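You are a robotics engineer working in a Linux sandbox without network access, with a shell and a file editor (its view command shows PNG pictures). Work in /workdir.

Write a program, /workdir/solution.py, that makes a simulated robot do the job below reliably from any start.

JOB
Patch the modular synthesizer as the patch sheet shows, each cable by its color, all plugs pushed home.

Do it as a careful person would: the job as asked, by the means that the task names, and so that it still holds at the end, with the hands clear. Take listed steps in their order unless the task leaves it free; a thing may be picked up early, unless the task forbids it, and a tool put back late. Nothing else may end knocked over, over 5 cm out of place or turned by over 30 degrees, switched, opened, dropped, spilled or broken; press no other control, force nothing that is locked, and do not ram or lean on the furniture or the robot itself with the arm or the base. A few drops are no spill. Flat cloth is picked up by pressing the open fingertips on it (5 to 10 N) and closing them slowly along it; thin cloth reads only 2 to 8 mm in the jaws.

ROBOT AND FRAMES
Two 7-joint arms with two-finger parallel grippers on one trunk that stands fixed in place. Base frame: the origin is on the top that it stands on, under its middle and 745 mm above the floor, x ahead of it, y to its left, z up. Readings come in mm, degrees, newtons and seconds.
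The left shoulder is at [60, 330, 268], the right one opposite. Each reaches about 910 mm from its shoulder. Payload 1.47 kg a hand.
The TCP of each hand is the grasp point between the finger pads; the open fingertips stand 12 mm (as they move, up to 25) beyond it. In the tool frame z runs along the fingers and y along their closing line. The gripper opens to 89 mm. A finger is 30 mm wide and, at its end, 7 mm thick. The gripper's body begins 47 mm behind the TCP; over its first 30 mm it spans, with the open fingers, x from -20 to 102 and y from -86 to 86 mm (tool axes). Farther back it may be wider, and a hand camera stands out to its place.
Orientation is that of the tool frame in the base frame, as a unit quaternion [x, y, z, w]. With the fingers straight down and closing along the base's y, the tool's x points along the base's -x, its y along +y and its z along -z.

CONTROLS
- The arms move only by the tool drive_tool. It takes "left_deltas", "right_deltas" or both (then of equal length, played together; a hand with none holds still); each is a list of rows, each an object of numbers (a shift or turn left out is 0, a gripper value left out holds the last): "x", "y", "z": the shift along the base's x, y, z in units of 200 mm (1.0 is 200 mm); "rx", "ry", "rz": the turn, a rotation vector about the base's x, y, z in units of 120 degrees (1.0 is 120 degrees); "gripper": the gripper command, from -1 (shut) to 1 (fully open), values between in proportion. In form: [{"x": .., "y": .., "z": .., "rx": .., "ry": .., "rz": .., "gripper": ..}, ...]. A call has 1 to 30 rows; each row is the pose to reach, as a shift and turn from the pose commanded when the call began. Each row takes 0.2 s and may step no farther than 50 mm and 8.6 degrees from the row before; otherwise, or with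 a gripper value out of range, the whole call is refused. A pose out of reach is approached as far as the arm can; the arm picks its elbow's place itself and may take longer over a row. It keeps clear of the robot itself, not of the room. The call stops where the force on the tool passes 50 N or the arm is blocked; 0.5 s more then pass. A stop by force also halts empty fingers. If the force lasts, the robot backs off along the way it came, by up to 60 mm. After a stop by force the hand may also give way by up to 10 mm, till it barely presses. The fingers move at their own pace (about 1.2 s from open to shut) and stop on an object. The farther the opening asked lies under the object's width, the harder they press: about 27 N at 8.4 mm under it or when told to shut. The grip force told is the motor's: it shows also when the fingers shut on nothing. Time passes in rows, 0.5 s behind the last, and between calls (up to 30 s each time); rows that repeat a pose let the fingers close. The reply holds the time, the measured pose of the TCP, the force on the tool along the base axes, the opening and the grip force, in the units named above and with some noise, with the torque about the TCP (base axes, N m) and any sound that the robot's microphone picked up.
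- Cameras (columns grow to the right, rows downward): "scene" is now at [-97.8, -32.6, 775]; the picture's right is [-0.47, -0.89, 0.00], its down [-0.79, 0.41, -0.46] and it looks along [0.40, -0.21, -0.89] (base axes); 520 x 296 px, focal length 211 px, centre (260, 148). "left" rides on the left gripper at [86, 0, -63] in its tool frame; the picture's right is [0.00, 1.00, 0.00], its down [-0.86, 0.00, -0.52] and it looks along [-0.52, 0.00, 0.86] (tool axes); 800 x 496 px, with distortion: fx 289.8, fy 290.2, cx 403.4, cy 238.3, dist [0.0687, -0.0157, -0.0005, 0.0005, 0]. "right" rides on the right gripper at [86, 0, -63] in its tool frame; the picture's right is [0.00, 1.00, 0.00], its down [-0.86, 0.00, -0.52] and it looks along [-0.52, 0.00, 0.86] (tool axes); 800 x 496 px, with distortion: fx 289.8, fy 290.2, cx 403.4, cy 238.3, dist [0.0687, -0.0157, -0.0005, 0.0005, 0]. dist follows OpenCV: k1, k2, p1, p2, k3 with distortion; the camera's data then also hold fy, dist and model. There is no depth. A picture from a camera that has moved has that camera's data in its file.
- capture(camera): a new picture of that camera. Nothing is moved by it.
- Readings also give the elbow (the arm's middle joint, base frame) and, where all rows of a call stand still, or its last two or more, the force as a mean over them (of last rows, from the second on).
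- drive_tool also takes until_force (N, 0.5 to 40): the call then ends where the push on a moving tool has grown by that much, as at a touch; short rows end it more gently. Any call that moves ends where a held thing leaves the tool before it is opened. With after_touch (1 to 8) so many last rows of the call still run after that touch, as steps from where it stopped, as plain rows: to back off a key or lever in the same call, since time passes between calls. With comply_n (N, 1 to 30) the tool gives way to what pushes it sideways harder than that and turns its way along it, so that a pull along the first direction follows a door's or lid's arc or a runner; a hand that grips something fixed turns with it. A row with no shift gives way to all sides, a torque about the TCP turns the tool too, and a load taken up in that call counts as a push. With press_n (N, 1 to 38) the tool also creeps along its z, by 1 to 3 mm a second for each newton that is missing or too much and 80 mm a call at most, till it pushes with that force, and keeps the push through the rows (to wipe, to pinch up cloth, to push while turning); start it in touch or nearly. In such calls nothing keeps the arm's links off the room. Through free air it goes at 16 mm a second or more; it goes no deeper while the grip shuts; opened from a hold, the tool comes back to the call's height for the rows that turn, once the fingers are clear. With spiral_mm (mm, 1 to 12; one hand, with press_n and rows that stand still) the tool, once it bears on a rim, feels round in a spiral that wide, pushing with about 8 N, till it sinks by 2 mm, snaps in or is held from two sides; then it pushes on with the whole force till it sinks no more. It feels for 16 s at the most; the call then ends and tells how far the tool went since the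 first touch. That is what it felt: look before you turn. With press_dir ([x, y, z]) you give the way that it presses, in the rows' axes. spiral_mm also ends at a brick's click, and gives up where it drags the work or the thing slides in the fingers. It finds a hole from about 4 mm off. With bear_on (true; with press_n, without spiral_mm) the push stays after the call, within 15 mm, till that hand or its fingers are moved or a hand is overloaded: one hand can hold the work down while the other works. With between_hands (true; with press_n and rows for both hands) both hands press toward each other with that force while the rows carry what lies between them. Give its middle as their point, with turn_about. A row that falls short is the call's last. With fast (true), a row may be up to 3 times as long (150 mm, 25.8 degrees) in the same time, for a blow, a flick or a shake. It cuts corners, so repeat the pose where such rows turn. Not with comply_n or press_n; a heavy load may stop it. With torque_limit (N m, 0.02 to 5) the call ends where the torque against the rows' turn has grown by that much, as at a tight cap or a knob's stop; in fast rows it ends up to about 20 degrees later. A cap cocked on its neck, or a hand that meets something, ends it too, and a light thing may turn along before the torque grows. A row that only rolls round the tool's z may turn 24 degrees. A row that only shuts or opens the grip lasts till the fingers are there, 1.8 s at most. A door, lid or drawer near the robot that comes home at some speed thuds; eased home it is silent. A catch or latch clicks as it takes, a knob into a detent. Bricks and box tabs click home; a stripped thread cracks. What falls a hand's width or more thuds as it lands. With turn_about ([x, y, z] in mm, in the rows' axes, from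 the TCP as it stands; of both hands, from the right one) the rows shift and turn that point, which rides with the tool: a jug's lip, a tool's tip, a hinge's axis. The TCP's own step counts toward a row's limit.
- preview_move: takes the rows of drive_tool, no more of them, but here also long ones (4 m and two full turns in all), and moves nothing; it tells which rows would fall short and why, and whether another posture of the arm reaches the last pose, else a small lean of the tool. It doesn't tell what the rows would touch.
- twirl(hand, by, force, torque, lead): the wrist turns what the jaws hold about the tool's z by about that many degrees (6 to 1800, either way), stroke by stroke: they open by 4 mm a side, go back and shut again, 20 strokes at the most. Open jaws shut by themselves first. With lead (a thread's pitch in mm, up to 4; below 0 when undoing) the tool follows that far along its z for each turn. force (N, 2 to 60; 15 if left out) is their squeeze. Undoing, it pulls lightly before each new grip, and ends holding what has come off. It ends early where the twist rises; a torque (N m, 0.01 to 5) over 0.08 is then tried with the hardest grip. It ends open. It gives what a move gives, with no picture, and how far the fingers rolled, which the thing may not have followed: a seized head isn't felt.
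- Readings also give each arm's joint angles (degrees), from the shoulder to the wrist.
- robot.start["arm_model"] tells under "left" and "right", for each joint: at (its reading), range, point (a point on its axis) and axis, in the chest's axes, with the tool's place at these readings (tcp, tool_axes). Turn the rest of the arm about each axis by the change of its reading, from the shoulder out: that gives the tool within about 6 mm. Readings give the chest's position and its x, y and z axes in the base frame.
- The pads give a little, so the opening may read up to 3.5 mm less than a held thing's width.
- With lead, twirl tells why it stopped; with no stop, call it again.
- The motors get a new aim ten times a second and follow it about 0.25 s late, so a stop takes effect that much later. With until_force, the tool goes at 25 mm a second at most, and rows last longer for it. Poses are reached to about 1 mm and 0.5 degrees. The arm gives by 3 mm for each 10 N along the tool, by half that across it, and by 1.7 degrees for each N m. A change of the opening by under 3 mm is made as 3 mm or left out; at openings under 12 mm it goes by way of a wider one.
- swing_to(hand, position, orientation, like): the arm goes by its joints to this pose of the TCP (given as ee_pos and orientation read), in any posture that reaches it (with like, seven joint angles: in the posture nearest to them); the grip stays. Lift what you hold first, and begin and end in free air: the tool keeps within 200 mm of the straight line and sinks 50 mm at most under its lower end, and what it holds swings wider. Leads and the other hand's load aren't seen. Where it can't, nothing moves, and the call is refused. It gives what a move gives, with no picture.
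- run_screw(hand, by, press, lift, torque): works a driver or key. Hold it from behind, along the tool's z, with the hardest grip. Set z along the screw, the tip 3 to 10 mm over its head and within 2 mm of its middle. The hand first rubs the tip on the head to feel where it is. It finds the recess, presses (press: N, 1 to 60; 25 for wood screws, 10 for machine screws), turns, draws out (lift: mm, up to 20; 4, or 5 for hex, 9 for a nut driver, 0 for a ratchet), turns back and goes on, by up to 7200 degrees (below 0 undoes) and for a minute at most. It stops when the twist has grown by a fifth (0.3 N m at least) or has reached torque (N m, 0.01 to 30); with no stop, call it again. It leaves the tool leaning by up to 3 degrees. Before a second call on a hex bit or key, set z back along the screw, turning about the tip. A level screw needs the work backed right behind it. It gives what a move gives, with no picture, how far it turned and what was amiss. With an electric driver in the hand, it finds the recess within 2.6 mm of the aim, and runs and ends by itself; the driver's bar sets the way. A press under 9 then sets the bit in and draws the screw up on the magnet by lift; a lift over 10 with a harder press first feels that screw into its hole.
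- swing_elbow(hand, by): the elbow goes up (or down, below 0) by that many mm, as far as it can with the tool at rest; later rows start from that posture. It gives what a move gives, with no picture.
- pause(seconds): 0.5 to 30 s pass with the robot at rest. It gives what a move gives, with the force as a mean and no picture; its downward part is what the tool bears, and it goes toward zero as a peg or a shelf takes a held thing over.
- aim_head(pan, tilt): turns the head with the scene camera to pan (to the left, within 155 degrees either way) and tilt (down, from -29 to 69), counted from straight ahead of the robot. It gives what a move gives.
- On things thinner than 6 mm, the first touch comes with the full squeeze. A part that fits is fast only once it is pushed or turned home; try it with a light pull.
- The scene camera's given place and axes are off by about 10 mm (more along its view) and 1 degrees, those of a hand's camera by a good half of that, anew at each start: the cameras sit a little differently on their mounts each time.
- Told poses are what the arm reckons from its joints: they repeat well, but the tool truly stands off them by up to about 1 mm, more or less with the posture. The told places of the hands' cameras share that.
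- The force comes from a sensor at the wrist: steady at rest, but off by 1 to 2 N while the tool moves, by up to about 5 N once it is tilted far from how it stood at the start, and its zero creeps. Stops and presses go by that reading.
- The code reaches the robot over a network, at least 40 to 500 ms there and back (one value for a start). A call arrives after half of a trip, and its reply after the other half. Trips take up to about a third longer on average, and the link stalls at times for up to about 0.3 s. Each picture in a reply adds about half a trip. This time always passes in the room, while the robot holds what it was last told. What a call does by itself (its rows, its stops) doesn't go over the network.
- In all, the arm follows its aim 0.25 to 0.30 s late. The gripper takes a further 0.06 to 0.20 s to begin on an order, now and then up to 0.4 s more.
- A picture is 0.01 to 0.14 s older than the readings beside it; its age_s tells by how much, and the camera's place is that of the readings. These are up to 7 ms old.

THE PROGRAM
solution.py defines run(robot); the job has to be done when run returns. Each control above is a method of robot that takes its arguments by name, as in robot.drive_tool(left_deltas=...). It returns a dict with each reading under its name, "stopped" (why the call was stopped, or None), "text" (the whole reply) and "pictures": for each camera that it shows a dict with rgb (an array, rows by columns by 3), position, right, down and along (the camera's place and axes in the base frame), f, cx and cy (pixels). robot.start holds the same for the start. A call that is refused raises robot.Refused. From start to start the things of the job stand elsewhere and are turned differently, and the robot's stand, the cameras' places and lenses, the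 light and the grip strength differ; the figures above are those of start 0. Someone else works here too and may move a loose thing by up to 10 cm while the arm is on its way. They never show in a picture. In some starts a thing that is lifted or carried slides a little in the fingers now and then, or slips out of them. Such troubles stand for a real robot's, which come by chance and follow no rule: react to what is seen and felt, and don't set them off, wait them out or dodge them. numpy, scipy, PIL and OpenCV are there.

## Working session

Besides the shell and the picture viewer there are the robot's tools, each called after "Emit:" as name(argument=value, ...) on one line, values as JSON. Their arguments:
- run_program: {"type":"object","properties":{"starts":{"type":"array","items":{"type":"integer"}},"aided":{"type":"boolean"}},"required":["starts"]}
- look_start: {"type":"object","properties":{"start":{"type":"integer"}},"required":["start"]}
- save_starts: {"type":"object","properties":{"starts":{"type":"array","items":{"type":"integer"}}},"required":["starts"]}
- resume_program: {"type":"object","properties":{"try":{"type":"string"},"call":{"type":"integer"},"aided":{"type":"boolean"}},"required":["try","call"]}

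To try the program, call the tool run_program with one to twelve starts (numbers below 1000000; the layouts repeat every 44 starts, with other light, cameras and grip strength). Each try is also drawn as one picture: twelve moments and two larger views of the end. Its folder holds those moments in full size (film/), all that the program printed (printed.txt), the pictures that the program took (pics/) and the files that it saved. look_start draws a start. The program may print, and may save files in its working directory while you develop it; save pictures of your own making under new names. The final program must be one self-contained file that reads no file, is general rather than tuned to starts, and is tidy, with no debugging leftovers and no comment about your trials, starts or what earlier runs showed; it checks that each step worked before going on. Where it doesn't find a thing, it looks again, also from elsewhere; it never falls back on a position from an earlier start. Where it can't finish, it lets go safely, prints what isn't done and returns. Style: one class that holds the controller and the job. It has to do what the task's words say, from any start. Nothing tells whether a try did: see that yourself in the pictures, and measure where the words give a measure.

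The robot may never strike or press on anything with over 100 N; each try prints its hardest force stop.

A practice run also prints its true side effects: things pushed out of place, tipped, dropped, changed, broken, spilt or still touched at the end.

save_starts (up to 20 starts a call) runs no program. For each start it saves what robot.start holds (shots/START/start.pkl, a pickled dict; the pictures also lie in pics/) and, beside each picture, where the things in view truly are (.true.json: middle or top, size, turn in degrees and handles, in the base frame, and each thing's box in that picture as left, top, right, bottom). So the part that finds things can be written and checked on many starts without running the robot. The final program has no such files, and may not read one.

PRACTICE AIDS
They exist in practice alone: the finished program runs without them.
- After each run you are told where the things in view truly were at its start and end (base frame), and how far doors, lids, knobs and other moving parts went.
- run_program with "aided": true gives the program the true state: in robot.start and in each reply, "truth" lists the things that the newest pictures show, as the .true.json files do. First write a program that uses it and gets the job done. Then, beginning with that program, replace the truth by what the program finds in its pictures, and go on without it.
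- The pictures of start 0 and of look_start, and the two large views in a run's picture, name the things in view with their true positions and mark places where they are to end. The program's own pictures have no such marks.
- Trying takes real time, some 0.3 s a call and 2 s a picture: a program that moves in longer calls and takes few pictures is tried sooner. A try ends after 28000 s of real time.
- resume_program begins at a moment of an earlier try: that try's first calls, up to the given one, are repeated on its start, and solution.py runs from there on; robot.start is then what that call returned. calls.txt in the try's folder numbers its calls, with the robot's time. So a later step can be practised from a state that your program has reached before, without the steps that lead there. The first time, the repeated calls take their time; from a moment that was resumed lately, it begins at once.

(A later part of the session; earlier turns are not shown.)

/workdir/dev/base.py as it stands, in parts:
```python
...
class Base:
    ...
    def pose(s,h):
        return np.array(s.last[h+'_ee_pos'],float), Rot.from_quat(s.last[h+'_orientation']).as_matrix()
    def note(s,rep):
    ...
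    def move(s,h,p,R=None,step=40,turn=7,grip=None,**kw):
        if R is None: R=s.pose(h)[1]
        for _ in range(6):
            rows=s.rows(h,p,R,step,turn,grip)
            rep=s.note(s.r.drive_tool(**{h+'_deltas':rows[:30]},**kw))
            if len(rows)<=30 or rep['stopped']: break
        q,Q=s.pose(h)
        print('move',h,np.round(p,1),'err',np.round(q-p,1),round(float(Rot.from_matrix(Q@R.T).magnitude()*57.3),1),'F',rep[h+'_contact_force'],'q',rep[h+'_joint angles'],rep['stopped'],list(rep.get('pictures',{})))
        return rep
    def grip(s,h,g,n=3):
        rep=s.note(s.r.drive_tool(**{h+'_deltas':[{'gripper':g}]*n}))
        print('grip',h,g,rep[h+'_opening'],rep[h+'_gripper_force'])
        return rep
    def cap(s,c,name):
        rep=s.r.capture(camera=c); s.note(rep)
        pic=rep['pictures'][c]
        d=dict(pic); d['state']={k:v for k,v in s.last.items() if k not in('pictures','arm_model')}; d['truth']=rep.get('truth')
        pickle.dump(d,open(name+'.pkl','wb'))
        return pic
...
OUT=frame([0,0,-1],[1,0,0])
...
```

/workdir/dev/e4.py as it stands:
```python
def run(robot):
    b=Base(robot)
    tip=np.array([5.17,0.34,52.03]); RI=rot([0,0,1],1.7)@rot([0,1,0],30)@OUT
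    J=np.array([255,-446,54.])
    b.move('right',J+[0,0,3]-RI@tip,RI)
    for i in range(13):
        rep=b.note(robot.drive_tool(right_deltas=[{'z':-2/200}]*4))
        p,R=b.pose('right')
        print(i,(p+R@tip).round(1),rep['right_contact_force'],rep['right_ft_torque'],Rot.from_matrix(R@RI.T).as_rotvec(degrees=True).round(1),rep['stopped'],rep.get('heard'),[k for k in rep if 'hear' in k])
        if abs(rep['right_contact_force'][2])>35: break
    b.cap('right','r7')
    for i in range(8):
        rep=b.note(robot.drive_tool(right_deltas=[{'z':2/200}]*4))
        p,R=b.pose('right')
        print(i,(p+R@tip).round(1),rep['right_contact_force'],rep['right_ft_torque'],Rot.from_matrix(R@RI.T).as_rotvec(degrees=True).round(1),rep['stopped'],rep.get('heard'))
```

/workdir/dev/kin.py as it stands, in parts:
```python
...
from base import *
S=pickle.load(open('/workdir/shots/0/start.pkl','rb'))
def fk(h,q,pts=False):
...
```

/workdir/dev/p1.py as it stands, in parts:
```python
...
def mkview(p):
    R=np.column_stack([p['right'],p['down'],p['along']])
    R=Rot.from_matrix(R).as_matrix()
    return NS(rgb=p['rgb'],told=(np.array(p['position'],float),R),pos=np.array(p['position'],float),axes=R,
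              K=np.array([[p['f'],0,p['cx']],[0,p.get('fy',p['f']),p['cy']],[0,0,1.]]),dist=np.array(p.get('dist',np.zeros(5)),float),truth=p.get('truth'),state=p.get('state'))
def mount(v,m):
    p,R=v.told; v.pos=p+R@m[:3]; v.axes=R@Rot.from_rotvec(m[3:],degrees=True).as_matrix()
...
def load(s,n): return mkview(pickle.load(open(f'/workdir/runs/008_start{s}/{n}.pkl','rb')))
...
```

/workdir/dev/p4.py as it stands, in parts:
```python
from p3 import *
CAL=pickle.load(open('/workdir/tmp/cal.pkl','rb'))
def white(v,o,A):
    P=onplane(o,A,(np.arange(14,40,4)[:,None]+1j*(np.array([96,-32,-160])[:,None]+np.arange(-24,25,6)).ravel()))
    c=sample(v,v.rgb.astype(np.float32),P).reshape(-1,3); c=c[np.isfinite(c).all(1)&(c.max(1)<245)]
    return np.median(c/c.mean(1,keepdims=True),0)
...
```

View /workdir/tmp/m.png

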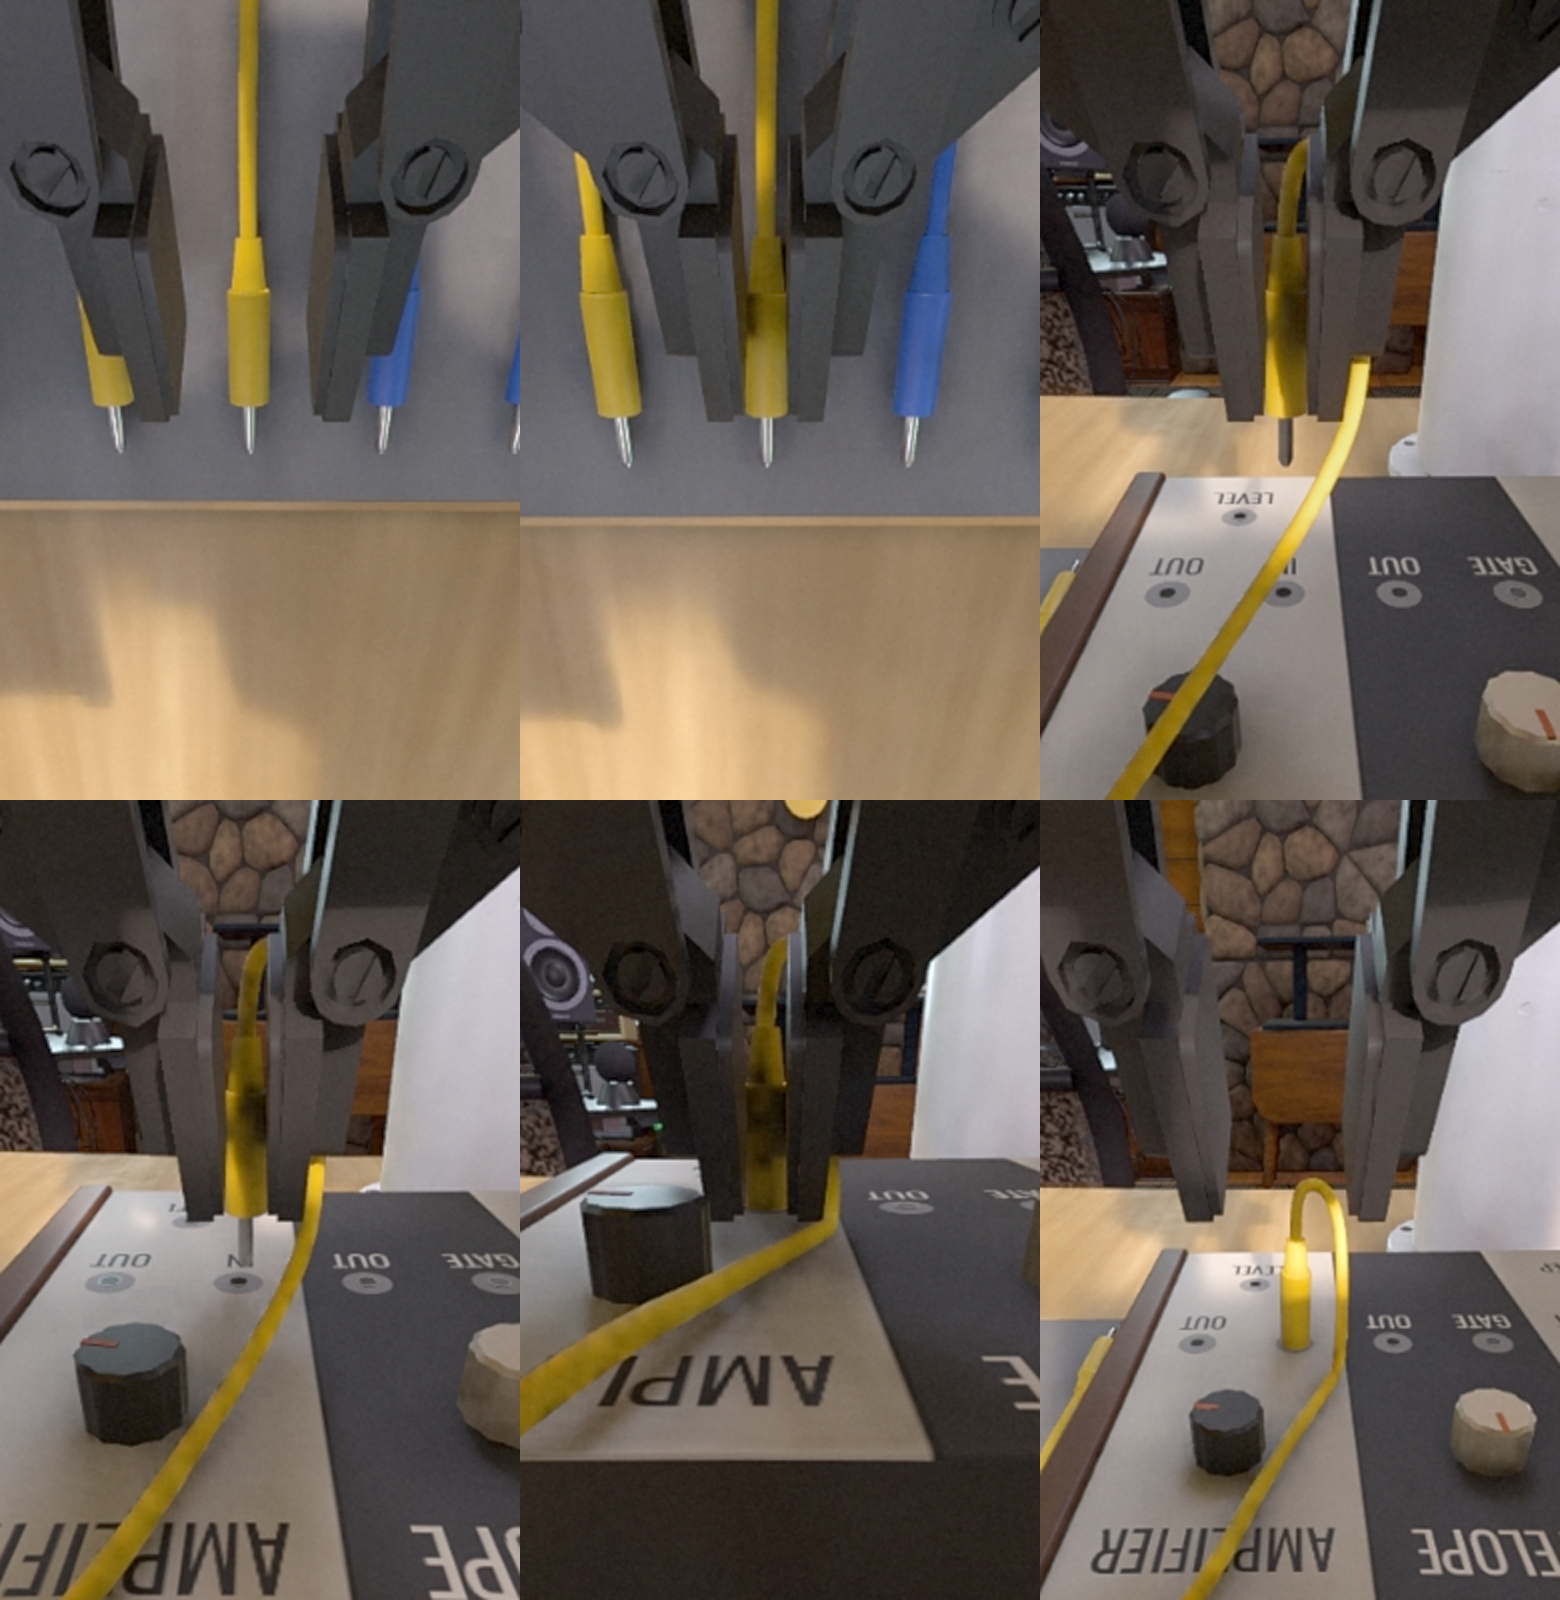

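```bash
cd /workdir; cat > dev/core.py <<'E'
"""Patch a modular synthesizer as its patch sheet shows.

The left hand's camera reads the sheet; the right hand does the rest. It takes a plug
with the fingers leaning far over, so that the plug can be stood upright over its jack.
A plug that can't be taken that way, or whose cable is too short for the other plug to
go to its jack, is first laid down at a better place.

Lengths are in mm, angles in degrees. A hand's pose is (x, y, z, yaw, tilt, roll): yaw
is the bearing of its camera side, and tilt leans the wrist toward that side. A plug is
given by the middle of its barrel's front face and by its axis toward the tip.
"""
from types import SimpleNamespace

import cv2
import numpy as np
from scipy.optimize import least_squares
from scipy.spatial.transform import Rotation

UP = np.array([0.0, 0.0, 1.0])

# The panel, from the middle of its long row of jacks: x toward the knobs, y to the left.
JACK_NAMES = ("CLOCK GATE", "CLOCK RESET", "WOBBLE SINE", "WOBBLE SQUARE", "OSCILLATOR PITCH",
              "OSCILLATOR RAMP", "FILTER IN", "FILTER OUT", "ENVELOPE GATE", "ENVELOPE OUT",
              "AMPLIFIER IN", "AMPLIFIER OUT", "OSCILLATOR PULSE", "FILTER SWEEP",
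              "AMPLIFIER LEVEL")
JACKS = np.array([(176 - 32 * k) * 1j for k in range(12)] + [-44 + 32j, -44 - 32j, -44 - 160j])
KNOBS = 52 + 1j * np.arange(-160, 161, 64)
CASE_FRONT, CASE_BACK, CASE_SIDE, PANEL_SIDE = -80, 95, 204, 192
BOARD_Z, PANEL_Z, CHEEK_Z, KNOB_Z = 9.0, 54.8, 58.0, 67.0
SHEET_LEAN = 30.0

# A plug and its cable.
PIN, BARREL, BOOT, RADIUS = 14.0, 26.0, 10.0, 5.0
CABLE_SPAN = 285.0
# Per colour: lowest and highest hue, and the saturation at which it counts half.
COLOURS = {"red": (-22, 8, 0.42), "yellow": (42, 68, 0.5), "green": (105, 175, 0.35),
           "blue": (203, 238, 0.48), "pink": (-85, -24, 0.28)}

# The hand.
FULL_OPENING, PLUG_OPENING = 88.7, 24.0
PAD_HALF_WIDTH, PAD_END = 16.0, 25.0
WRIST_BACK, WRIST_ASIDE, WRIST_NEAREST = 247.0, 76.0, 150.0
TRAVEL_Z = 185.0
# Grasps: the hand's yaw from the tip's bearing, its tilt, and the TCP's way behind the
# barrel's front.
PATCHING_GRASP = (0, -60, 35.0)
CARRYING_GRASPS = ((0, 0, 14.0), (180, 0, 14.0), (0, -14, 14.0), (180, -14, 12.0),
                   (0, -30, 12.0), (180, -30, 14.0), PATCHING_GRASP)


def unit(vector):
    return vector / np.linalg.norm(vector, axis=-1, keepdims=True)


def wrap(angle):
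    return (angle + 180) % 360 - 180


def bearing(vector):
    return np.degrees(np.arctan2(vector[1], vector[0]))


def turn(yaw, tilt=0.0, roll=0.0):
    return Rotation.from_euler("ZYX", [yaw, tilt, roll], degrees=True).as_matrix()


def tool_axes(pose):
    return turn(*pose[3:]) * [1, -1, -1]


def make_pose(point, yaw, tilt):
    return np.array([*point, yaw, tilt, 0.0])


def raised(pose, by):
    return pose + [0, 0, by, 0, 0, 0]


def plane(origin, yaw=0.0, tilt=0.0):
    return SimpleNamespace(origin=np.array(origin, float), axes=turn(yaw, tilt), yaw=yaw)


def on_plane(frame, spots, height=0.0):
    """Points in space for spots (x + iy) of a plane."""
    spots = np.asarray(spots)
    local = np.stack([spots.real, spots.imag, np.full(spots.shape, height)], -1)
    return frame.origin + local @ frame.axes.T


def in_plane(frame, points):
    local = (points - frame.origin) @ frame.axes
    return local[..., 0] + 1j * local[..., 1]


def lattice(half_x, half_y, step):
    return (np.arange(-half_x, half_x + step / 2, step)[:, None]
            + 1j * np.arange(-half_y, half_y + step / 2, step))


def boot_end(plug):
    return plug.front - (BARREL + BOOT) * plug.axis


def hand_shell(opening):
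    """Points on the outside of the gripper and its camera, in the tool frame."""
    inner = opening / 2
    boxes = [(-16, 16, inner, inner + 7, -15, PAD_END), (-10, 10, inner, inner + 12, -15, 10),
             (-8, 8, inner, inner + 20, -25, -15), (-8, 8, inner, inner + 36, -35, -26),
             (-8, 8, inner, inner + 53, -60, -37), (-18, 30, 0, 52, -110, -50),
             (-38, 38, 0, 45, -200, -140), (-58, -18, 0, 15, -130, -85),
             (74, 96, 0, 20, -105, -71), (96, 112, 0, 20, -105, -88)]
    half = np.concatenate([
        np.stack(np.meshgrid(*[np.linspace(low, high, 2 + int((high - low) // 9))
                               for low, high in np.reshape(box, (3, 2))]), -1).reshape(-1, 3)
        for box in boxes])
    return np.concatenate([half, half * [1, -1, 1]])


def project(view, points):
    local = (points - view.place) @ view.axes
    depth = np.maximum(local[..., 2], 1e-3)
    x, y = local[..., 0] / depth, local[..., 1] / depth
    k1, k2, p1, p2, k3 = view.dist
    r = np.minimum(x * x + y * y, 3.0)
    gain = 1 + r * (k1 + r * (k2 + r * k3))
    xy = np.clip(x * y, -2, 2)
    bent = np.stack([x * gain + 2 * p1 * xy + p2 * (r + 2 * np.minimum(x * x, r)),
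                     y * gain + 2 * p2 * xy + p1 * (r + 2 * np.minimum(y * y, r))], -1)
    return np.clip(bent * view.focal + view.centre, -9999, 9999)


def sample(view, image, points):
    """The image's values at a 2-D array of points; NaN where they aren't in view."""
    return cv2.remap(image, project(view, points).astype(np.float32), None, cv2.INTER_LINEAR,
                     borderMode=cv2.BORDER_CONSTANT, borderValue=(np.nan,) * 3)


def stain(view, colour):
    """How much each pixel is of that colour (0 to 1); NaN behind the fingers."""
    if colour not in view.stains:
        balanced = cv2.GaussianBlur(view.rgb / view.white.astype(np.float32), (0, 0), 0.6)
        hue, saturation, value = cv2.split(cv2.cvtColor(balanced, cv2.COLOR_RGB2HSV))
        low, high, half = COLOURS[colour]
        inside = (high - low) / 2 - abs(wrap(hue - (low + high) / 2))
        share = (np.clip(0.5 + inside / 4, 0, 1) * np.clip(0.5 + (saturation - half) / 0.3, 0, 1)
                 * np.clip((saturation * value - 12) / 14, 0, 1))
        view.stains[colour] = np.where(view.hidden, np.nan, share).astype(np.float32)
    return view.stains[colour]


def peaks(score, spots, floor, apart):
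    """The spots of the score's local maxima, between the lattice's points."""
    def between(before, here, after):
        return (before - after) / (2 * (before - 2 * here + after) - 1e-9)

    top = (score == cv2.dilate(score, np.ones((apart, apart)))) & (score > floor)
    step = (spots[1, 0] - spots[0, 0]).real
    return np.array([spots[i, j] + step * (between(*score[i - 1:i + 2, j])
                                           + 1j * between(*score[i, j - 1:j + 2]))
                     for i, j in np.argwhere(top[1:-1, 1:-1]) + 1], complex)


def find_rings(view, frame, spots):
    """Empty jacks: flat rings with a dark hole."""
    step = (spots[1, 0] - spots[0, 0]).real
    radius = abs(lattice(8.0, 8.0, step))
    inside = (radius < 8.3).astype(np.float32)
    blur = np.clip(0.8 * np.linalg.norm(frame.origin - view.place) / view.focal[0], 0.35, 0.8)
    shapes = [inside] + [cv2.GaussianBlur((radius < r) * 1.0, (0, 0), blur / step) * inside
                         for r in (6.0, 2.1)]
    basis, upper = np.linalg.qr(np.reshape(shapes, (3, -1)).T)
    basis = (basis * np.sign(np.diag(upper))).T.reshape(3, *radius.shape).astype(np.float32)
    image = np.nan_to_num(sample(view, view.rgb.mean(2), on_plane(frame, spots)) - 100)
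    level, ring, hole = (cv2.filter2D(image, -1, kernel) for kernel in basis)
    spread = abs(cv2.filter2D(image * image, -1, inside) - level ** 2) + 4 * inside.sum()
    explained = (ring ** 2 + hole ** 2) / spread * (hole < -0.1 * abs(ring))
    return peaks(explained, spots, 0.6, len(radius) // 2)


def find_dots(view, frame, spots):
    """The coloured dots of the sheet's diagram."""
    radius = abs(lattice(13.0, 13.0, (spots[1, 0] - spots[0, 0]).real))
    disc, around = radius < 6, (radius > 10) & (radius < 13)
    vividness = np.ptp(view.rgb, axis=2) / (view.rgb.max(2) + 20)
    image = np.nan_to_num(sample(view, vividness, on_plane(frame, spots)))
    score = cv2.filter2D(image, -1, (disc / disc.sum() - around / around.sum()).astype(np.float32))
    return peaks(score, spots, 0.13, len(radius))


def match_layout(view, frame, marks, slack):
    """Lay the panel's pattern of jacks and stripes over marks seen in a plane.

    The layout is `gain * JACKS + shift`; `found` maps jacks to their marks.
    """
    first, second = np.triu_indices(len(marks), 1)
    one, other = np.nonzero(abs(JACKS[:, None] - JACKS) > 60)
    gain = (marks[first] - marks[second])[:, None] / (JACKS[one] - JACKS[other])
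    shift = marks[first][:, None] - gain * JACKS[one]
    likely = (abs(np.log(abs(gain))) < slack) & (abs(np.angle(gain)) < 0.6)
    gain, shift = gain[likely][:20000, None], shift[likely][:20000, None]
    if not len(gain):
        return None
    gaps = abs((gain * JACKS + shift)[..., None] - marks)
    hits = np.clip(1.5 - gaps.min(2) / 4, 0, 1).sum(1)
    seams = (np.arange(-60, 80, 20)[:, None] + 1j * np.arange(128, -129, -64)).ravel()
    shade = np.log(view.rgb.mean(2) + 10)
    left, right = (sample(view, shade, on_plane(frame, gain * (seams + side) + shift))
                   for side in (7j, -7j))
    contrast = (right - left) * np.tile([2, -2, 2, -2, 2], 7)
    stripes = np.nan_to_num(np.clip(contrast, -1, 1)).mean(1)
    best = (hits + 8 * stripes).argmax()
    found = {k: marks[gap.argmin()] for k, gap in enumerate(gaps[best]) if gap.min() < 5}
    if len(found) < 4 or stripes[best] < 0.3:
        return None
    gain, shift = np.polyfit(JACKS[list(found)], list(found.values()), 1)
    return SimpleNamespace(gain=gain, shift=shift, found=found, frame=frame,
                           score=hits[best] + 8 * stripes[best])


def colour_cast(view, layout):
    """The colour of the light modules, which stands for white."""
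    spots = lattice(12, 24, 4).ravel() + 26 + 1j * np.array([[96], [-32], [-160]])
    points = on_plane(layout.frame, layout.gain * spots + layout.shift)
    colours = sample(view, view.rgb, points).reshape(-1, 3)
    colours = colours[np.isfinite(colours).all(1)] + 1
    return np.median(colours / colours.mean(1, keepdims=True), 0)


def outline_gap(view, pixels, front, axis, with_cable):
    """How far the pixels lie outside the plug's outline."""
    across = unit(np.cross(axis, front - view.place))
    angles = np.linspace(0, 2 * np.pi, 12, endpoint=False)[:, None]
    ring = np.cos(angles) * across + np.sin(angles) * np.cross(axis, across)
    parts = [((0, RADIUS), (BARREL, RADIUS)), ((BARREL, 4.0), (BARREL + BOOT, 2.7))]
    if with_cable:
        parts.append(((BARREL + BOOT, 2.0), (BARREL + BOOT + 12, 2.0)))
    gaps = []
    for part in parts:
        corners = project(view, np.concatenate([front - back * axis + r * ring for back, r in part]))
        hull = corners[cv2.convexHull(corners.astype(np.float32), returnPoints=False)[:, 0]]
        edges = np.roll(hull, -1, 0) - hull
        normals = edges[:, ::-1] * [1, -1] / (np.linalg.norm(edges, axis=1, keepdims=True) + 1e-9)
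        gaps.append((pixels @ normals.T - (hull * normals).sum(1)).max(1))
    return np.min(gaps, 0)


def plug_window(view, colour, front, axis, margin):
    """The visible pixels on and round a plug, their stain, and the plug's visible share."""
    ends = project(view, np.array([front, front - (BARREL + BOOT) * axis]))
    scale = view.focal[0] / np.linalg.norm(front - view.place)
    reach = min((RADIUS + margin) * scale * 1.6, 80)
    image = stain(view, colour)
    if (ends < 0).any() or (ends >= image.shape[::-1]).any():
        return None
    low = np.maximum(ends.min(0) - reach, 0).astype(int)
    high = np.minimum(ends.max(0) + reach, image.shape[::-1]).astype(int)
    pixels = np.stack(np.meshgrid(*map(np.arange, low, high)), -1).reshape(-1, 2)
    values = image[pixels[:, 1], pixels[:, 0]]
    gap = outline_gap(view, pixels, front, axis, False)
    behind = (pixels - ends[1]) @ unit(ends[1] - ends[0] + 1e-6) > 0
    keep = (gap < margin * scale) & np.isfinite(values) & ~(behind & (gap > 0))
    if keep[gap < 0].sum() < max(0.7 * (gap < 0).sum(), 20):
        return None
    return SimpleNamespace(view=view, pixels=pixels[keep], values=values[keep], gap=gap[keep])


def fit_plug(views, colour, front, axis, sigma, upward=UP):
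    """Fit the plug's outline to its colour in the views.

    `sigma` tells how far it may be off: along, aside, upward, and its axis aside and upward.
    """
    aside = unit(np.cross(upward, axis))
    basis = np.array([axis, aside, np.cross(axis, aside)])

    def posed(change):
        return front + change[:3] @ basis, unit(axis + np.radians(change[3:]) @ basis[1:])

    def misfit(change, windows, softness):
        gaps = [outline_gap(w.view, w.pixels, *posed(change), True) for w in windows]
        return np.concatenate([0.3 * (0.5 - 0.5 * np.tanh(gap / softness) - w.values)
                               for gap, w in zip(gaps, windows)] + [change / sigma])

    def windows_at(change, margin):
        return [w for view in views if (w := plug_window(view, colour, *posed(change), margin))]

    change = np.zeros(5)
    for margin, softness in ((9, 2.5), (4, 1.2)):
        change = change + least_squares(
            lambda step, *args: misfit(change + step - 1, *args), np.ones(5), diff_step=0.02,
            args=(windows_at(change, margin), softness), max_nfev=12, xtol=3e-3).x - 1
    qualities = [w.values[w.gap < -0.7].mean() - w.values[w.gap > 1].mean()
                 for w in windows_at(change, 3.5) if (w.gap < -0.7).any() and (w.gap > 1).any()]
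    front, axis = posed(change)
    return SimpleNamespace(colour=colour, front=front, axis=axis, views=len(qualities),
                           quality=np.mean(qualities) if qualities else 0.0, change=change)


def plug_guesses(views, colour, middle):
    """Where the views agree on something of a lying plug's colour and shape; best first."""
    spots, patch = lattice(210, 330, 1.5), lattice(30, 30, 1.5)
    kernels = []
    for yaw in range(0, 360, 15):
        local = patch * np.exp(-1j * np.radians(yaw))
        back, aside = 14 - local.real, abs(local.imag)
        radius = np.interp(back, [-1, 0, BARREL, BARREL + 1, BARREL + BOOT, 42], [0, 5, 5, 4, 2.5, 2])
        inside = (aside < radius) & (back < 42)
        around = ~inside & (aside < radius + 5) & (back > -7) & (back < BARREL + BOOT)
        kernels.append((yaw, (inside / inside.sum() - around / around.sum()).astype(np.float32)))
    guesses = []
    for height in (RADIUS, BOARD_Z + RADIUS, 25, 36, 48, PANEL_Z + RADIUS):
        level = plane([*middle[:2], height])
        layers = np.array([sample(view, stain(view, colour), on_plane(level, spots)) for view in views])
        seen = np.isfinite(layers).sum(0)
        image = (np.nansum(layers, 0) / np.maximum(seen, 2)).astype(np.float32)
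        scores = np.array([cv2.filter2D(image, -1, kernel) for _, kernel in kernels])
        score = scores.max(0)
        for i, j in np.argwhere((score == cv2.dilate(score, np.ones((7, 7)))) & (score > 0.36)):
            axis = turn(kernels[scores[:, i, j].argmax()][0])[:, 0]
            guesses.append((score[i, j], on_plane(level, spots[i, j]) + 14 * axis, axis))
    return [guess[1:] for guess in sorted(guesses, key=lambda guess: -guess[0])]


class Patcher:
    """Drives the robot through the job. A step that goes wrong raises RuntimeError."""

    def __init__(self, robot):
        self.robot = robot
        self.reading = robot.start
        self.yaw = {"left": -180.0, "right": -180.0}
        self.shoulder = (np.array(robot.start["chest position"])
                         + robot.start["arm_model"]["right"]["point"][0])
        self.mount = {"left": np.zeros(6), "right": np.zeros(6)}
        self.white = {"left": np.ones(3), "right": np.ones(3)}
        self.shell = hand_shell(PLUG_OPENING)
        self.sheet = None
        self.panel = None
        self.patch = {}
        self.plugged = {}
        self.last_seen = {}
        self.views = []
        self.held = None

    # ---- the arms

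    def pose(self, hand="right"):
        axes = Rotation.from_quat(self.reading[hand + "_orientation"]).as_matrix()
        angles = Rotation.from_matrix(axes * [1, -1, -1]).as_euler("ZYX", degrees=True)
        angles[0] = self.yaw[hand] + wrap(angles[0] - self.yaw[hand])
        return np.array([*self.reading[hand + "_ee_pos"], *angles])

    def force(self):
        return np.array(self.reading["right_contact_force"])

    def drive(self, rows, hand="right", **options):
        self.reading = self.robot.drive_tool(**{hand + "_deltas": rows}, **options)
        return self.reading

    def rows(self, poses, hand="right"):
        here = self.pose(hand)
        rows = []
        for pose in poses:
            twist = Rotation.from_matrix(tool_axes(pose) @ tool_axes(here).T).as_rotvec(degrees=True)
            values = np.concatenate([(pose[:3] - here[:3]) / 200, twist / 120])
            rows.append(dict(zip(("x", "y", "z", "rx", "ry", "rz"), values.tolist())))
        return rows

    def path(self, goals, stride, sweep, hand="right"):
        poses = [self.pose(hand)]
        for goal in goals:
            way = goal - poses[-1]
            count = max(np.linalg.norm(way[:3]) / stride, np.linalg.norm(way[3:]) / sweep, 1)
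            poses += list(np.linspace(poses[-1], goal, int(np.ceil(count)) + 1)[1:])
        return poses[1:]

    def move(self, *goals, hand="right", stride=40.0, tolerance=4.0):
        """Go through the poses in free air and make sure of having arrived."""
        poses = self.path(goals, stride, 7.5, hand)
        for first in range(0, len(poses), 22):
            leg = poses[first:first + 22]
            start = self.pose(hand)
            stopped = self.drive(self.rows(leg, hand), hand)["stopped"]
            reached = self.reading[hand + "_ee_pos"]
            passed = [start, *leg] if stopped else leg[-1:]
            self.yaw[hand] = min(passed, key=lambda pose: np.linalg.norm(pose[:3] - reached))[3]
            miss = abs(self.pose(hand) - leg[-1]).max()
            if stopped or miss > (tolerance if leg[-1] is poses[-1] else 6):
                raise RuntimeError(f"the {hand} hand didn't get there ({stopped or 'out of reach'})")

    def feel(self, goal, force, stride=2.0):
        """Go toward the pose till something is touched; tell whether it was."""
        rows = self.rows(self.path([goal], stride, 7.5))
        return bool(self.drive(rows[:30], until_force=force)["stopped"])

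    def nudge(self, shift):
        return self.drive(self.rows([self.pose() + [*shift, 0, 0, 0]]))

    def grip(self, opening, hand="right"):
        self.drive([{"gripper": 2 * opening / FULL_OPENING - 1}], hand)

    def reachable(self, *goals):
        reply = self.robot.preview_move(right_deltas=self.rows(self.path(goals, 400, 60)))
        return "short" not in reply["text"]

    def wound(self, pose):
        """The pose with its yaw in the wrist's range; None if the arm can hardly take it."""
        wrist = pose[:3] - WRIST_BACK * tool_axes(pose)[:, 2] - self.shoulder
        twist = wrap(pose[3] - bearing(wrist))
        folded = np.hypot(np.hypot(*wrist[:2]) - WRIST_ASIDE, wrist[2]) < WRIST_NEAREST
        if folded or abs(twist) > 160:
            return None
        return make_pose(pose[:3], bearing(wrist) + twist, pose[4])

    def route(self, goal, height, turning_y=None):
        """Poses that lead up, over the synthesizer with the hand upright, and down to the goal."""
        here = self.pose()
        above_here, above_goal = (make_pose([*pose[:2], max(pose[2], TRAVEL_Z)], *pose[3:5])
                                  for pose in (here, goal))
        if abs(goal[3] - here[3]) < 50 and abs(goal[4] - here[4]) < 50:
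            return [above_here, above_goal, goal]
        upright = []
        for pose, share in ((here, 0.3), (goal, 0.7)):
            point = here[:3] + share * (goal[:3] - here[:3])
            if turning_y is not None:
                point[1] = (point[1] + 3 * turning_y) / 4
            point[0], point[2] = max(point[0], self.shoulder[0] + 205), height
            upright.append(make_pose(point, pose[3], 0))
        return [above_here, *upright, above_goal, goal]

    def travel(self, goal):
        self.move(*self.route(goal, max(goal[2], 230)))

    # ---- the cameras

    def look(self, hand="right"):
        picture = self.robot.capture(camera=hand)["pictures"][hand]
        axes = np.column_stack([picture["right"], picture["down"], picture["along"]])
        view = SimpleNamespace(
            rgb=picture["rgb"].astype(np.float32), white=self.white[hand], stains={},
            told=(np.array(picture["position"], float), Rotation.from_matrix(axes).as_matrix()),
            focal=np.array([picture["f"], picture.get("fy", picture["f"])]),
            centre=np.array([picture["cx"], picture["cy"]]), dist=picture.get("dist", np.zeros(5)))
        self.place_camera(view, self.mount[hand])
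        view.hidden = self.finger_mask(view, hand)
        return view

    @staticmethod
    def place_camera(view, mount):
        place, axes = view.told
        view.place = place + axes @ mount[:3]
        view.axes = axes @ Rotation.from_rotvec(mount[3:], degrees=True).as_matrix()

    def finger_mask(self, view, hand):
        pose, opening = self.pose(hand), self.reading[hand + "_opening"]
        inner, end = opening / 2 + 0.5, PAD_END + 1 - 12 * (opening / FULL_OPENING) ** 2
        outline = np.array([(x, inner + aside, z) for x in (-PAD_HALF_WIDTH, PAD_HALF_WIDTH)
                            for aside, z in ((0, end), (10, end), (0, -45), (55, -45))])
        mask = np.zeros(view.rgb.shape[:2], np.uint8)
        for side in (1, -1):
            corners = project(view, pose[:3] + (outline * [1, side, 1]) @ tool_axes(pose).T)
            cv2.fillConvexPoly(mask, cv2.convexHull(np.round(corners).astype(np.int32)), 1)
        return mask > 0

    # ---- finding things

    def read_sheet(self):
        """Read the patch from the sheet's diagram, till two views of it agree."""
        self.move(make_pose([*self.pose("left")[:2], 380], -180, 0), hand="left")
        readings = []
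        for x, y, tilt in ((300, -130, 25), (320, -220, 25), (330, -40, 25), (270, -200, 15),
                           (260, 20, 15), (350, -150, 32)):
            self.move(make_pose([x, y, 380], -180, tilt), hand="left", tolerance=40)
            patch = self.read_diagram(self.look("left"))
            if patch and patch in readings:
                self.patch = patch
                break
            readings.append(patch)
        self.move(make_pose([330, 400, 400], -100, 0), hand="left", tolerance=40)
        if not self.patch:
            raise RuntimeError("the patch sheet can't be read")

    def read_diagram(self, view):
        layouts = []
        for yaw in range(-24, 25, 6):
            frame = plane([565, -220, 156], yaw, SHEET_LEAN - 90)
            marks = find_dots(view, frame, lattice(140, 460, 1.0))
            layouts.append(match_layout(view, frame, marks, 0.3))
        if not any(layouts):
            return None
        layout = max(filter(None, layouts), key=lambda layout: layout.score)
        view.white = colour_cast(view, layout)
        spots = [layout.found.get(k, layout.gain * jack + layout.shift) for k, jack in enumerate(JACKS)]
        discs = on_plane(layout.frame, np.array(spots)[:, None] + lattice(3, 3, 1.5).ravel())
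        shares = {colour: sample(view, stain(view, colour), discs).mean(1) for colour in COLOURS}
        patch = {colour: np.flatnonzero(share > 0.45).tolist() for colour, share in shares.items()}
        patch = {colour: jacks for colour, jacks in patch.items() if jacks}
        if not np.isfinite(shares["red"]).all() or any(len(jacks) != 2 for jacks in patch.values()):
            return None
        middle = view.place + (on_plane(layout.frame, layout.shift) - view.place) / abs(layout.gain)
        self.sheet = plane(middle, layout.frame.yaw)
        return patch

    def sight_panel(self, view):
        frame = plane([260, -300, PANEL_Z])
        return match_layout(view, frame, find_rings(view, frame, lattice(190, 400, 0.5)), 0.15)

    def calibrate(self):
        """Find the panel and, from its jacks seen from three sides, how the camera sits."""
        for x, y, yaw in ((275, -400, -90), (300, -300, 0), (280, -520, -90), (300, -150, 0)):
            self.travel(make_pose([x, y, 230], yaw, 0))
            view = self.look()
            layout = self.sight_panel(view)
            if layout and len(layout.found) >= 8:
                break
        else:
            raise RuntimeError("the synthesizer isn't found")
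        self.panel = plane(on_plane(layout.frame, layout.shift), np.angle(layout.gain, True))
        self.white["right"] = view.white = colour_cast(view, layout)
        sightings = [(view, layout)]
        for spot, z, yaw, tilt in ((25 - 60j, 135, -85, 0), (20, 130, 0, 30), (40, 150, 0, 5),
                                   (25 + 60j, 135, 85, 0)):
            point = [max(on_plane(self.panel, spot)[0], 285), on_plane(self.panel, spot)[1], z]
            self.move(make_pose(point, yaw, tilt), tolerance=20)
            view = self.look()
            sightings.append((view, self.sight_panel(view)))
        sightings = [(view, list(layout.found),
                      project(view, on_plane(layout.frame, list(layout.found.values()))))
                     for view, layout in sightings if layout and len(layout.found) >= 6]

        def misfit(guess):
            errors = [guess[4:7] / 7, guess[7:] / 0.6, [(guess[2] - PANEL_Z) / 0.4]]
            for view, jacks, pixels in sightings:
                self.place_camera(view, guess[4:])
                seen = project(view, on_plane(plane(guess[:3], guess[3]), JACKS[jacks]))
                errors.append((seen - pixels).ravel() / 0.5)
            return np.concatenate(errors)

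        fit = least_squares(misfit, [*self.panel.origin, self.panel.yaw, *np.zeros(6)], loss="soft_l1")
        if len(sightings) < 3 or np.median(abs(fit.fun)) > 2.5:
            raise RuntimeError("the views of the synthesizer disagree")
        self.panel, self.mount["right"] = plane(fit.x[:3], fit.x[3]), fit.x[4:]

    def track_panel(self, view):
        """Follow the synthesizer, should it have been moved."""
        layout = self.sight_panel(view)
        if layout and len(layout.found) >= 5 and layout.score > 9:
            marks = on_plane(layout.frame, list(layout.found.values()))
            if np.median(abs(in_plane(self.panel, marks) - JACKS[list(layout.found)])) > 4:
                origin = on_plane(layout.frame, layout.shift)
                self.panel = plane([*origin[:2], self.panel.origin[2]], np.angle(layout.gain, True))

    def vantage(self, aside, yaw=0):
        point = on_plane(self.panel, 45 + 1j * aside)
        return make_pose([max(point[0], 280), point[1], 215], yaw, 0)

    def find_plugs(self, colour, count):
        """Look for that many loose plugs of the colour, first where it was last seen."""
        aside = self.last_seen.get(colour, 0.0)
        places = [(aside - 45, 0), (aside + 45, 0)]
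        places.sort(key=lambda place: abs(self.vantage(*place)[1] - self.pose()[1]))
        sweep = sorted(range(-360, 441, 100), key=lambda other: abs(other - aside))
        places += [(other, 0) for other in sweep[:2]] + [(aside - 90, -90), (aside + 90, 90)]
        places += [(other, 0) for other in sorted(sweep[2:])]
        places += [(other, 90 * np.sign(other)) for other in (350, 150, 30, -30, -150, -300)]
        self.views, plugs = [], []
        for place in places:
            self.travel(self.vantage(*place))
            self.views.append(self.look())
            if len(self.views) == 1:
                self.track_panel(self.views[0])
                continue
            plugs = self.pick_out(colour, count, plugs)
            if len(plugs) == count:
                self.last_seen[colour] = np.mean([in_plane(self.panel, p.front).imag for p in plugs])
                break
        return plugs

    def pick_out(self, colour, count, known):
        """Add the loose plugs that the latest views show to the known ones."""
        views, plugs, tried = self.views[-3:], list(known), []
        for front, axis in plug_guesses(views, colour, self.pose()[:3]):
            middle = front - 14 * axis
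            taken = [plug.front - 14 * plug.axis for plug in plugs]
            if len(plugs) == count or len(tried) == 10:
                break
            if any(np.linalg.norm(middle - other) < 8 for other in taken + tried):
                continue
            tried.append(middle)
            plug = fit_plug(views, colour, front, axis, [10, 10, 10, 20, 15])
            middle = plug.front - 14 * plug.axis
            taken += [on_plane(self.panel, JACKS[jack], 14) for jack in self.plugged]
            if (plug.views >= 2 and plug.quality > 0.6 and middle[2] > 0
                    and all(np.linalg.norm(middle - other) > 8 for other in taken)):
                plugs.append(plug)
        return plugs

    def overview(self):
        """Note roughly where along the synthesizer each colour lies."""
        spots = lattice(130, 520, 3.0) + 30
        level = plane([*self.panel.origin[:2], BOARD_Z], self.panel.yaw)
        shares = {colour: np.zeros(spots.shape) for colour in self.patch}
        for aside in (260, -260):
            self.travel(raised(self.vantage(aside), 70))
            view = self.look()
            for colour, share in shares.items():
                image = np.nan_to_num(sample(view, stain(view, colour), on_plane(level, spots)))
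                thin = cv2.morphologyEx(image, cv2.MORPH_TOPHAT, np.ones((7, 7)))
                share += (thin > 0.5) * (spots.imag * aside > 0)
        for colour, share in shares.items():
            self.last_seen[colour] = spots[0, np.convolve(share.sum(0), np.hanning(41), "same").argmax()].imag

    # ---- planning

    def ground(self, points, margin=0.0):
        """The height of whatever stands under the points, grown sideways by the margin."""
        spots = in_plane(self.panel, points)
        x, y = spots.real, abs(spots.imag)
        case = (x > CASE_FRONT - margin) & (x < CASE_BACK + margin) & (y < CASE_SIDE + margin)
        height = np.where(case, np.where(y > PANEL_SIDE - margin, CHEEK_Z, PANEL_Z), BOARD_Z)
        height[abs(spots[..., None] - KNOBS).min(-1) < 11 + margin] = KNOB_Z + 2
        for jack in self.plugged:
            gap = abs(spots - JACKS[jack]) - margin
            height[gap < RADIUS] = PANEL_Z + BARREL
            height[gap < 3] = PANEL_Z + BARREL + BOOT + 4
        spots = in_plane(self.sheet, points)
        slope = self.sheet.origin[2] + (spots.real + 25) / np.tan(np.radians(SHEET_LEAN))
        return np.maximum(height, np.where(abs(spots.imag) < 240, np.minimum(slope, 290), 0))

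    def is_clear(self, pose, margin=3.0, floor=None):
        """Whether the hand fits there; its fingertips may touch the floor given."""
        points = pose[:3] + self.shell @ tool_axes(pose).T
        ground = self.ground(points, margin)
        above = points[:, 2] > ground
        return (above if floor is None else above | (ground < floor + 3)).all()

    def grasp_pose(self, plug, grasp):
        """The pose in which the fingertips touch the plug's support; None if the hand can't."""
        yaw, tilt, back = grasp
        pose = make_pose(plug.front, bearing(plug.axis) + yaw, tilt)
        pose[:2] -= back * unit(plug.axis[:2])
        floor = (plug.front - 18 * plug.axis)[2] - RADIUS
        lean = np.radians(abs(tilt))
        pose[2] = floor + PAD_END * np.cos(lean) + PAD_HALF_WIDTH * np.sin(lean)
        pose = self.wound(pose)
        return pose if pose is not None and self.is_clear(pose, floor=floor) else None

    def can_take(self, plug, grasp):
        pose = self.grasp_pose(plug, grasp)
        return pose is not None and self.reachable(*self.route(pose, 230))

    def clutter(self, level, spots):
        """How much colour the latest views show on a level; 1 where none of them sees it."""
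        layers = []
        for view in self.views:
            balanced = cv2.GaussianBlur(view.rgb / view.white.astype(np.float32), (0, 0), 0.6)
            vividness = np.ptp(balanced, axis=2) / (balanced.max(2) + 30)
            vivid = np.where(view.hidden, np.nan, vividness > 0.27).astype(np.float32)
            layers.append(sample(view, vivid, on_plane(level, spots)))
        return np.nan_to_num(np.fmin.reduce(layers), nan=1.0)

    def stations(self, plug, anchor, jacks):
        """Free places to lay the plug down within its cable's reach of the anchor; best first."""
        spots, patch = lattice(130, 450, 2.0), lattice(40, 40, 2.0)
        options = []
        for floor in (BOARD_Z, PANEL_Z):
            level = plane([*self.panel.origin[:2], floor + 2], self.panel.yaw)
            points = on_plane(level, spots)
            taken = (self.clutter(level, spots) > 0.5) | (self.ground(points) != floor)
            taken |= abs(spots[..., None] - JACKS[jacks]).min(-1) < 32
            for yaw in range(0, 360, 15):
                local = patch * np.exp(-1j * np.radians(yaw))
                footprint = ((abs(local.real) < 36) & (abs(local.imag) < 23)).astype(np.uint8)
                free = cv2.dilate(taken.astype(np.uint8), footprint, borderValue=1) == 0
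                axis = turn(self.panel.yaw + yaw)[:, 0]
                middles = points[::3, ::3][free[::3, ::3]] + 3 * UP
                boots = middles - 22 * axis
                to_anchor = np.linalg.norm(anchor - boots, axis=1)
                to_jack = abs(in_plane(self.panel, boots)[:, None] - JACKS[jacks]).min(1)
                cost = (np.maximum(to_jack, CABLE_SPAN - 30) + 0.5 * np.maximum(to_anchor, 230)
                        + 0.05 * np.linalg.norm(middles - plug.front, axis=1)
                        + 10 * unit(anchor - boots) @ axis
                        + 0.1 * abs(wrap(bearing(axis) - bearing(plug.axis))))
                options += [(c, middle + 14 * axis, axis) for c, middle, span
                            in zip(cost, middles, to_anchor) if span < CABLE_SPAN - 20]
        for _, front, axis in sorted(options, key=lambda option: option[0]):
            yield SimpleNamespace(front=front, axis=axis)

    def plan_carry(self, plug, anchor, jacks):
        """A grasp for the plug, and a place to lay it from where it can be patched."""
        grasps = [grasp for grasp in CARRYING_GRASPS if self.can_take(plug, grasp)]
        previews = 0
        for station in self.stations(plug, anchor, jacks) if grasps else ():
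            if self.grasp_pose(station, PATCHING_GRASP) is None:
                continue
            for grasp in grasps:
                if self.grasp_pose(station, grasp) is not None:
                    previews += 1
                    if self.can_take(station, grasp) and self.can_take(station, PATCHING_GRASP):
                        return grasp, station
            if previews > 60:
                break
        return None

    def seated_pose(self, point, yaw):
        """The pose that holds the plug upright with its barrel's front at the point."""
        pose = make_pose(point, yaw, np.degrees(np.arctan2(self.held.axis[0], self.held.axis[2])))
        pose[:3] -= tool_axes(pose) @ self.held.front
        return pose

    def patching_yaw(self, jack):
        point = on_plane(self.panel, JACKS[jack])
        for margin in (3, 0, -3):
            for yaw in self.panel.yaw + np.array([0, 15, -15, 30, -30, 45, -45, 60, -60]):
                pose = self.seated_pose(point, yaw)
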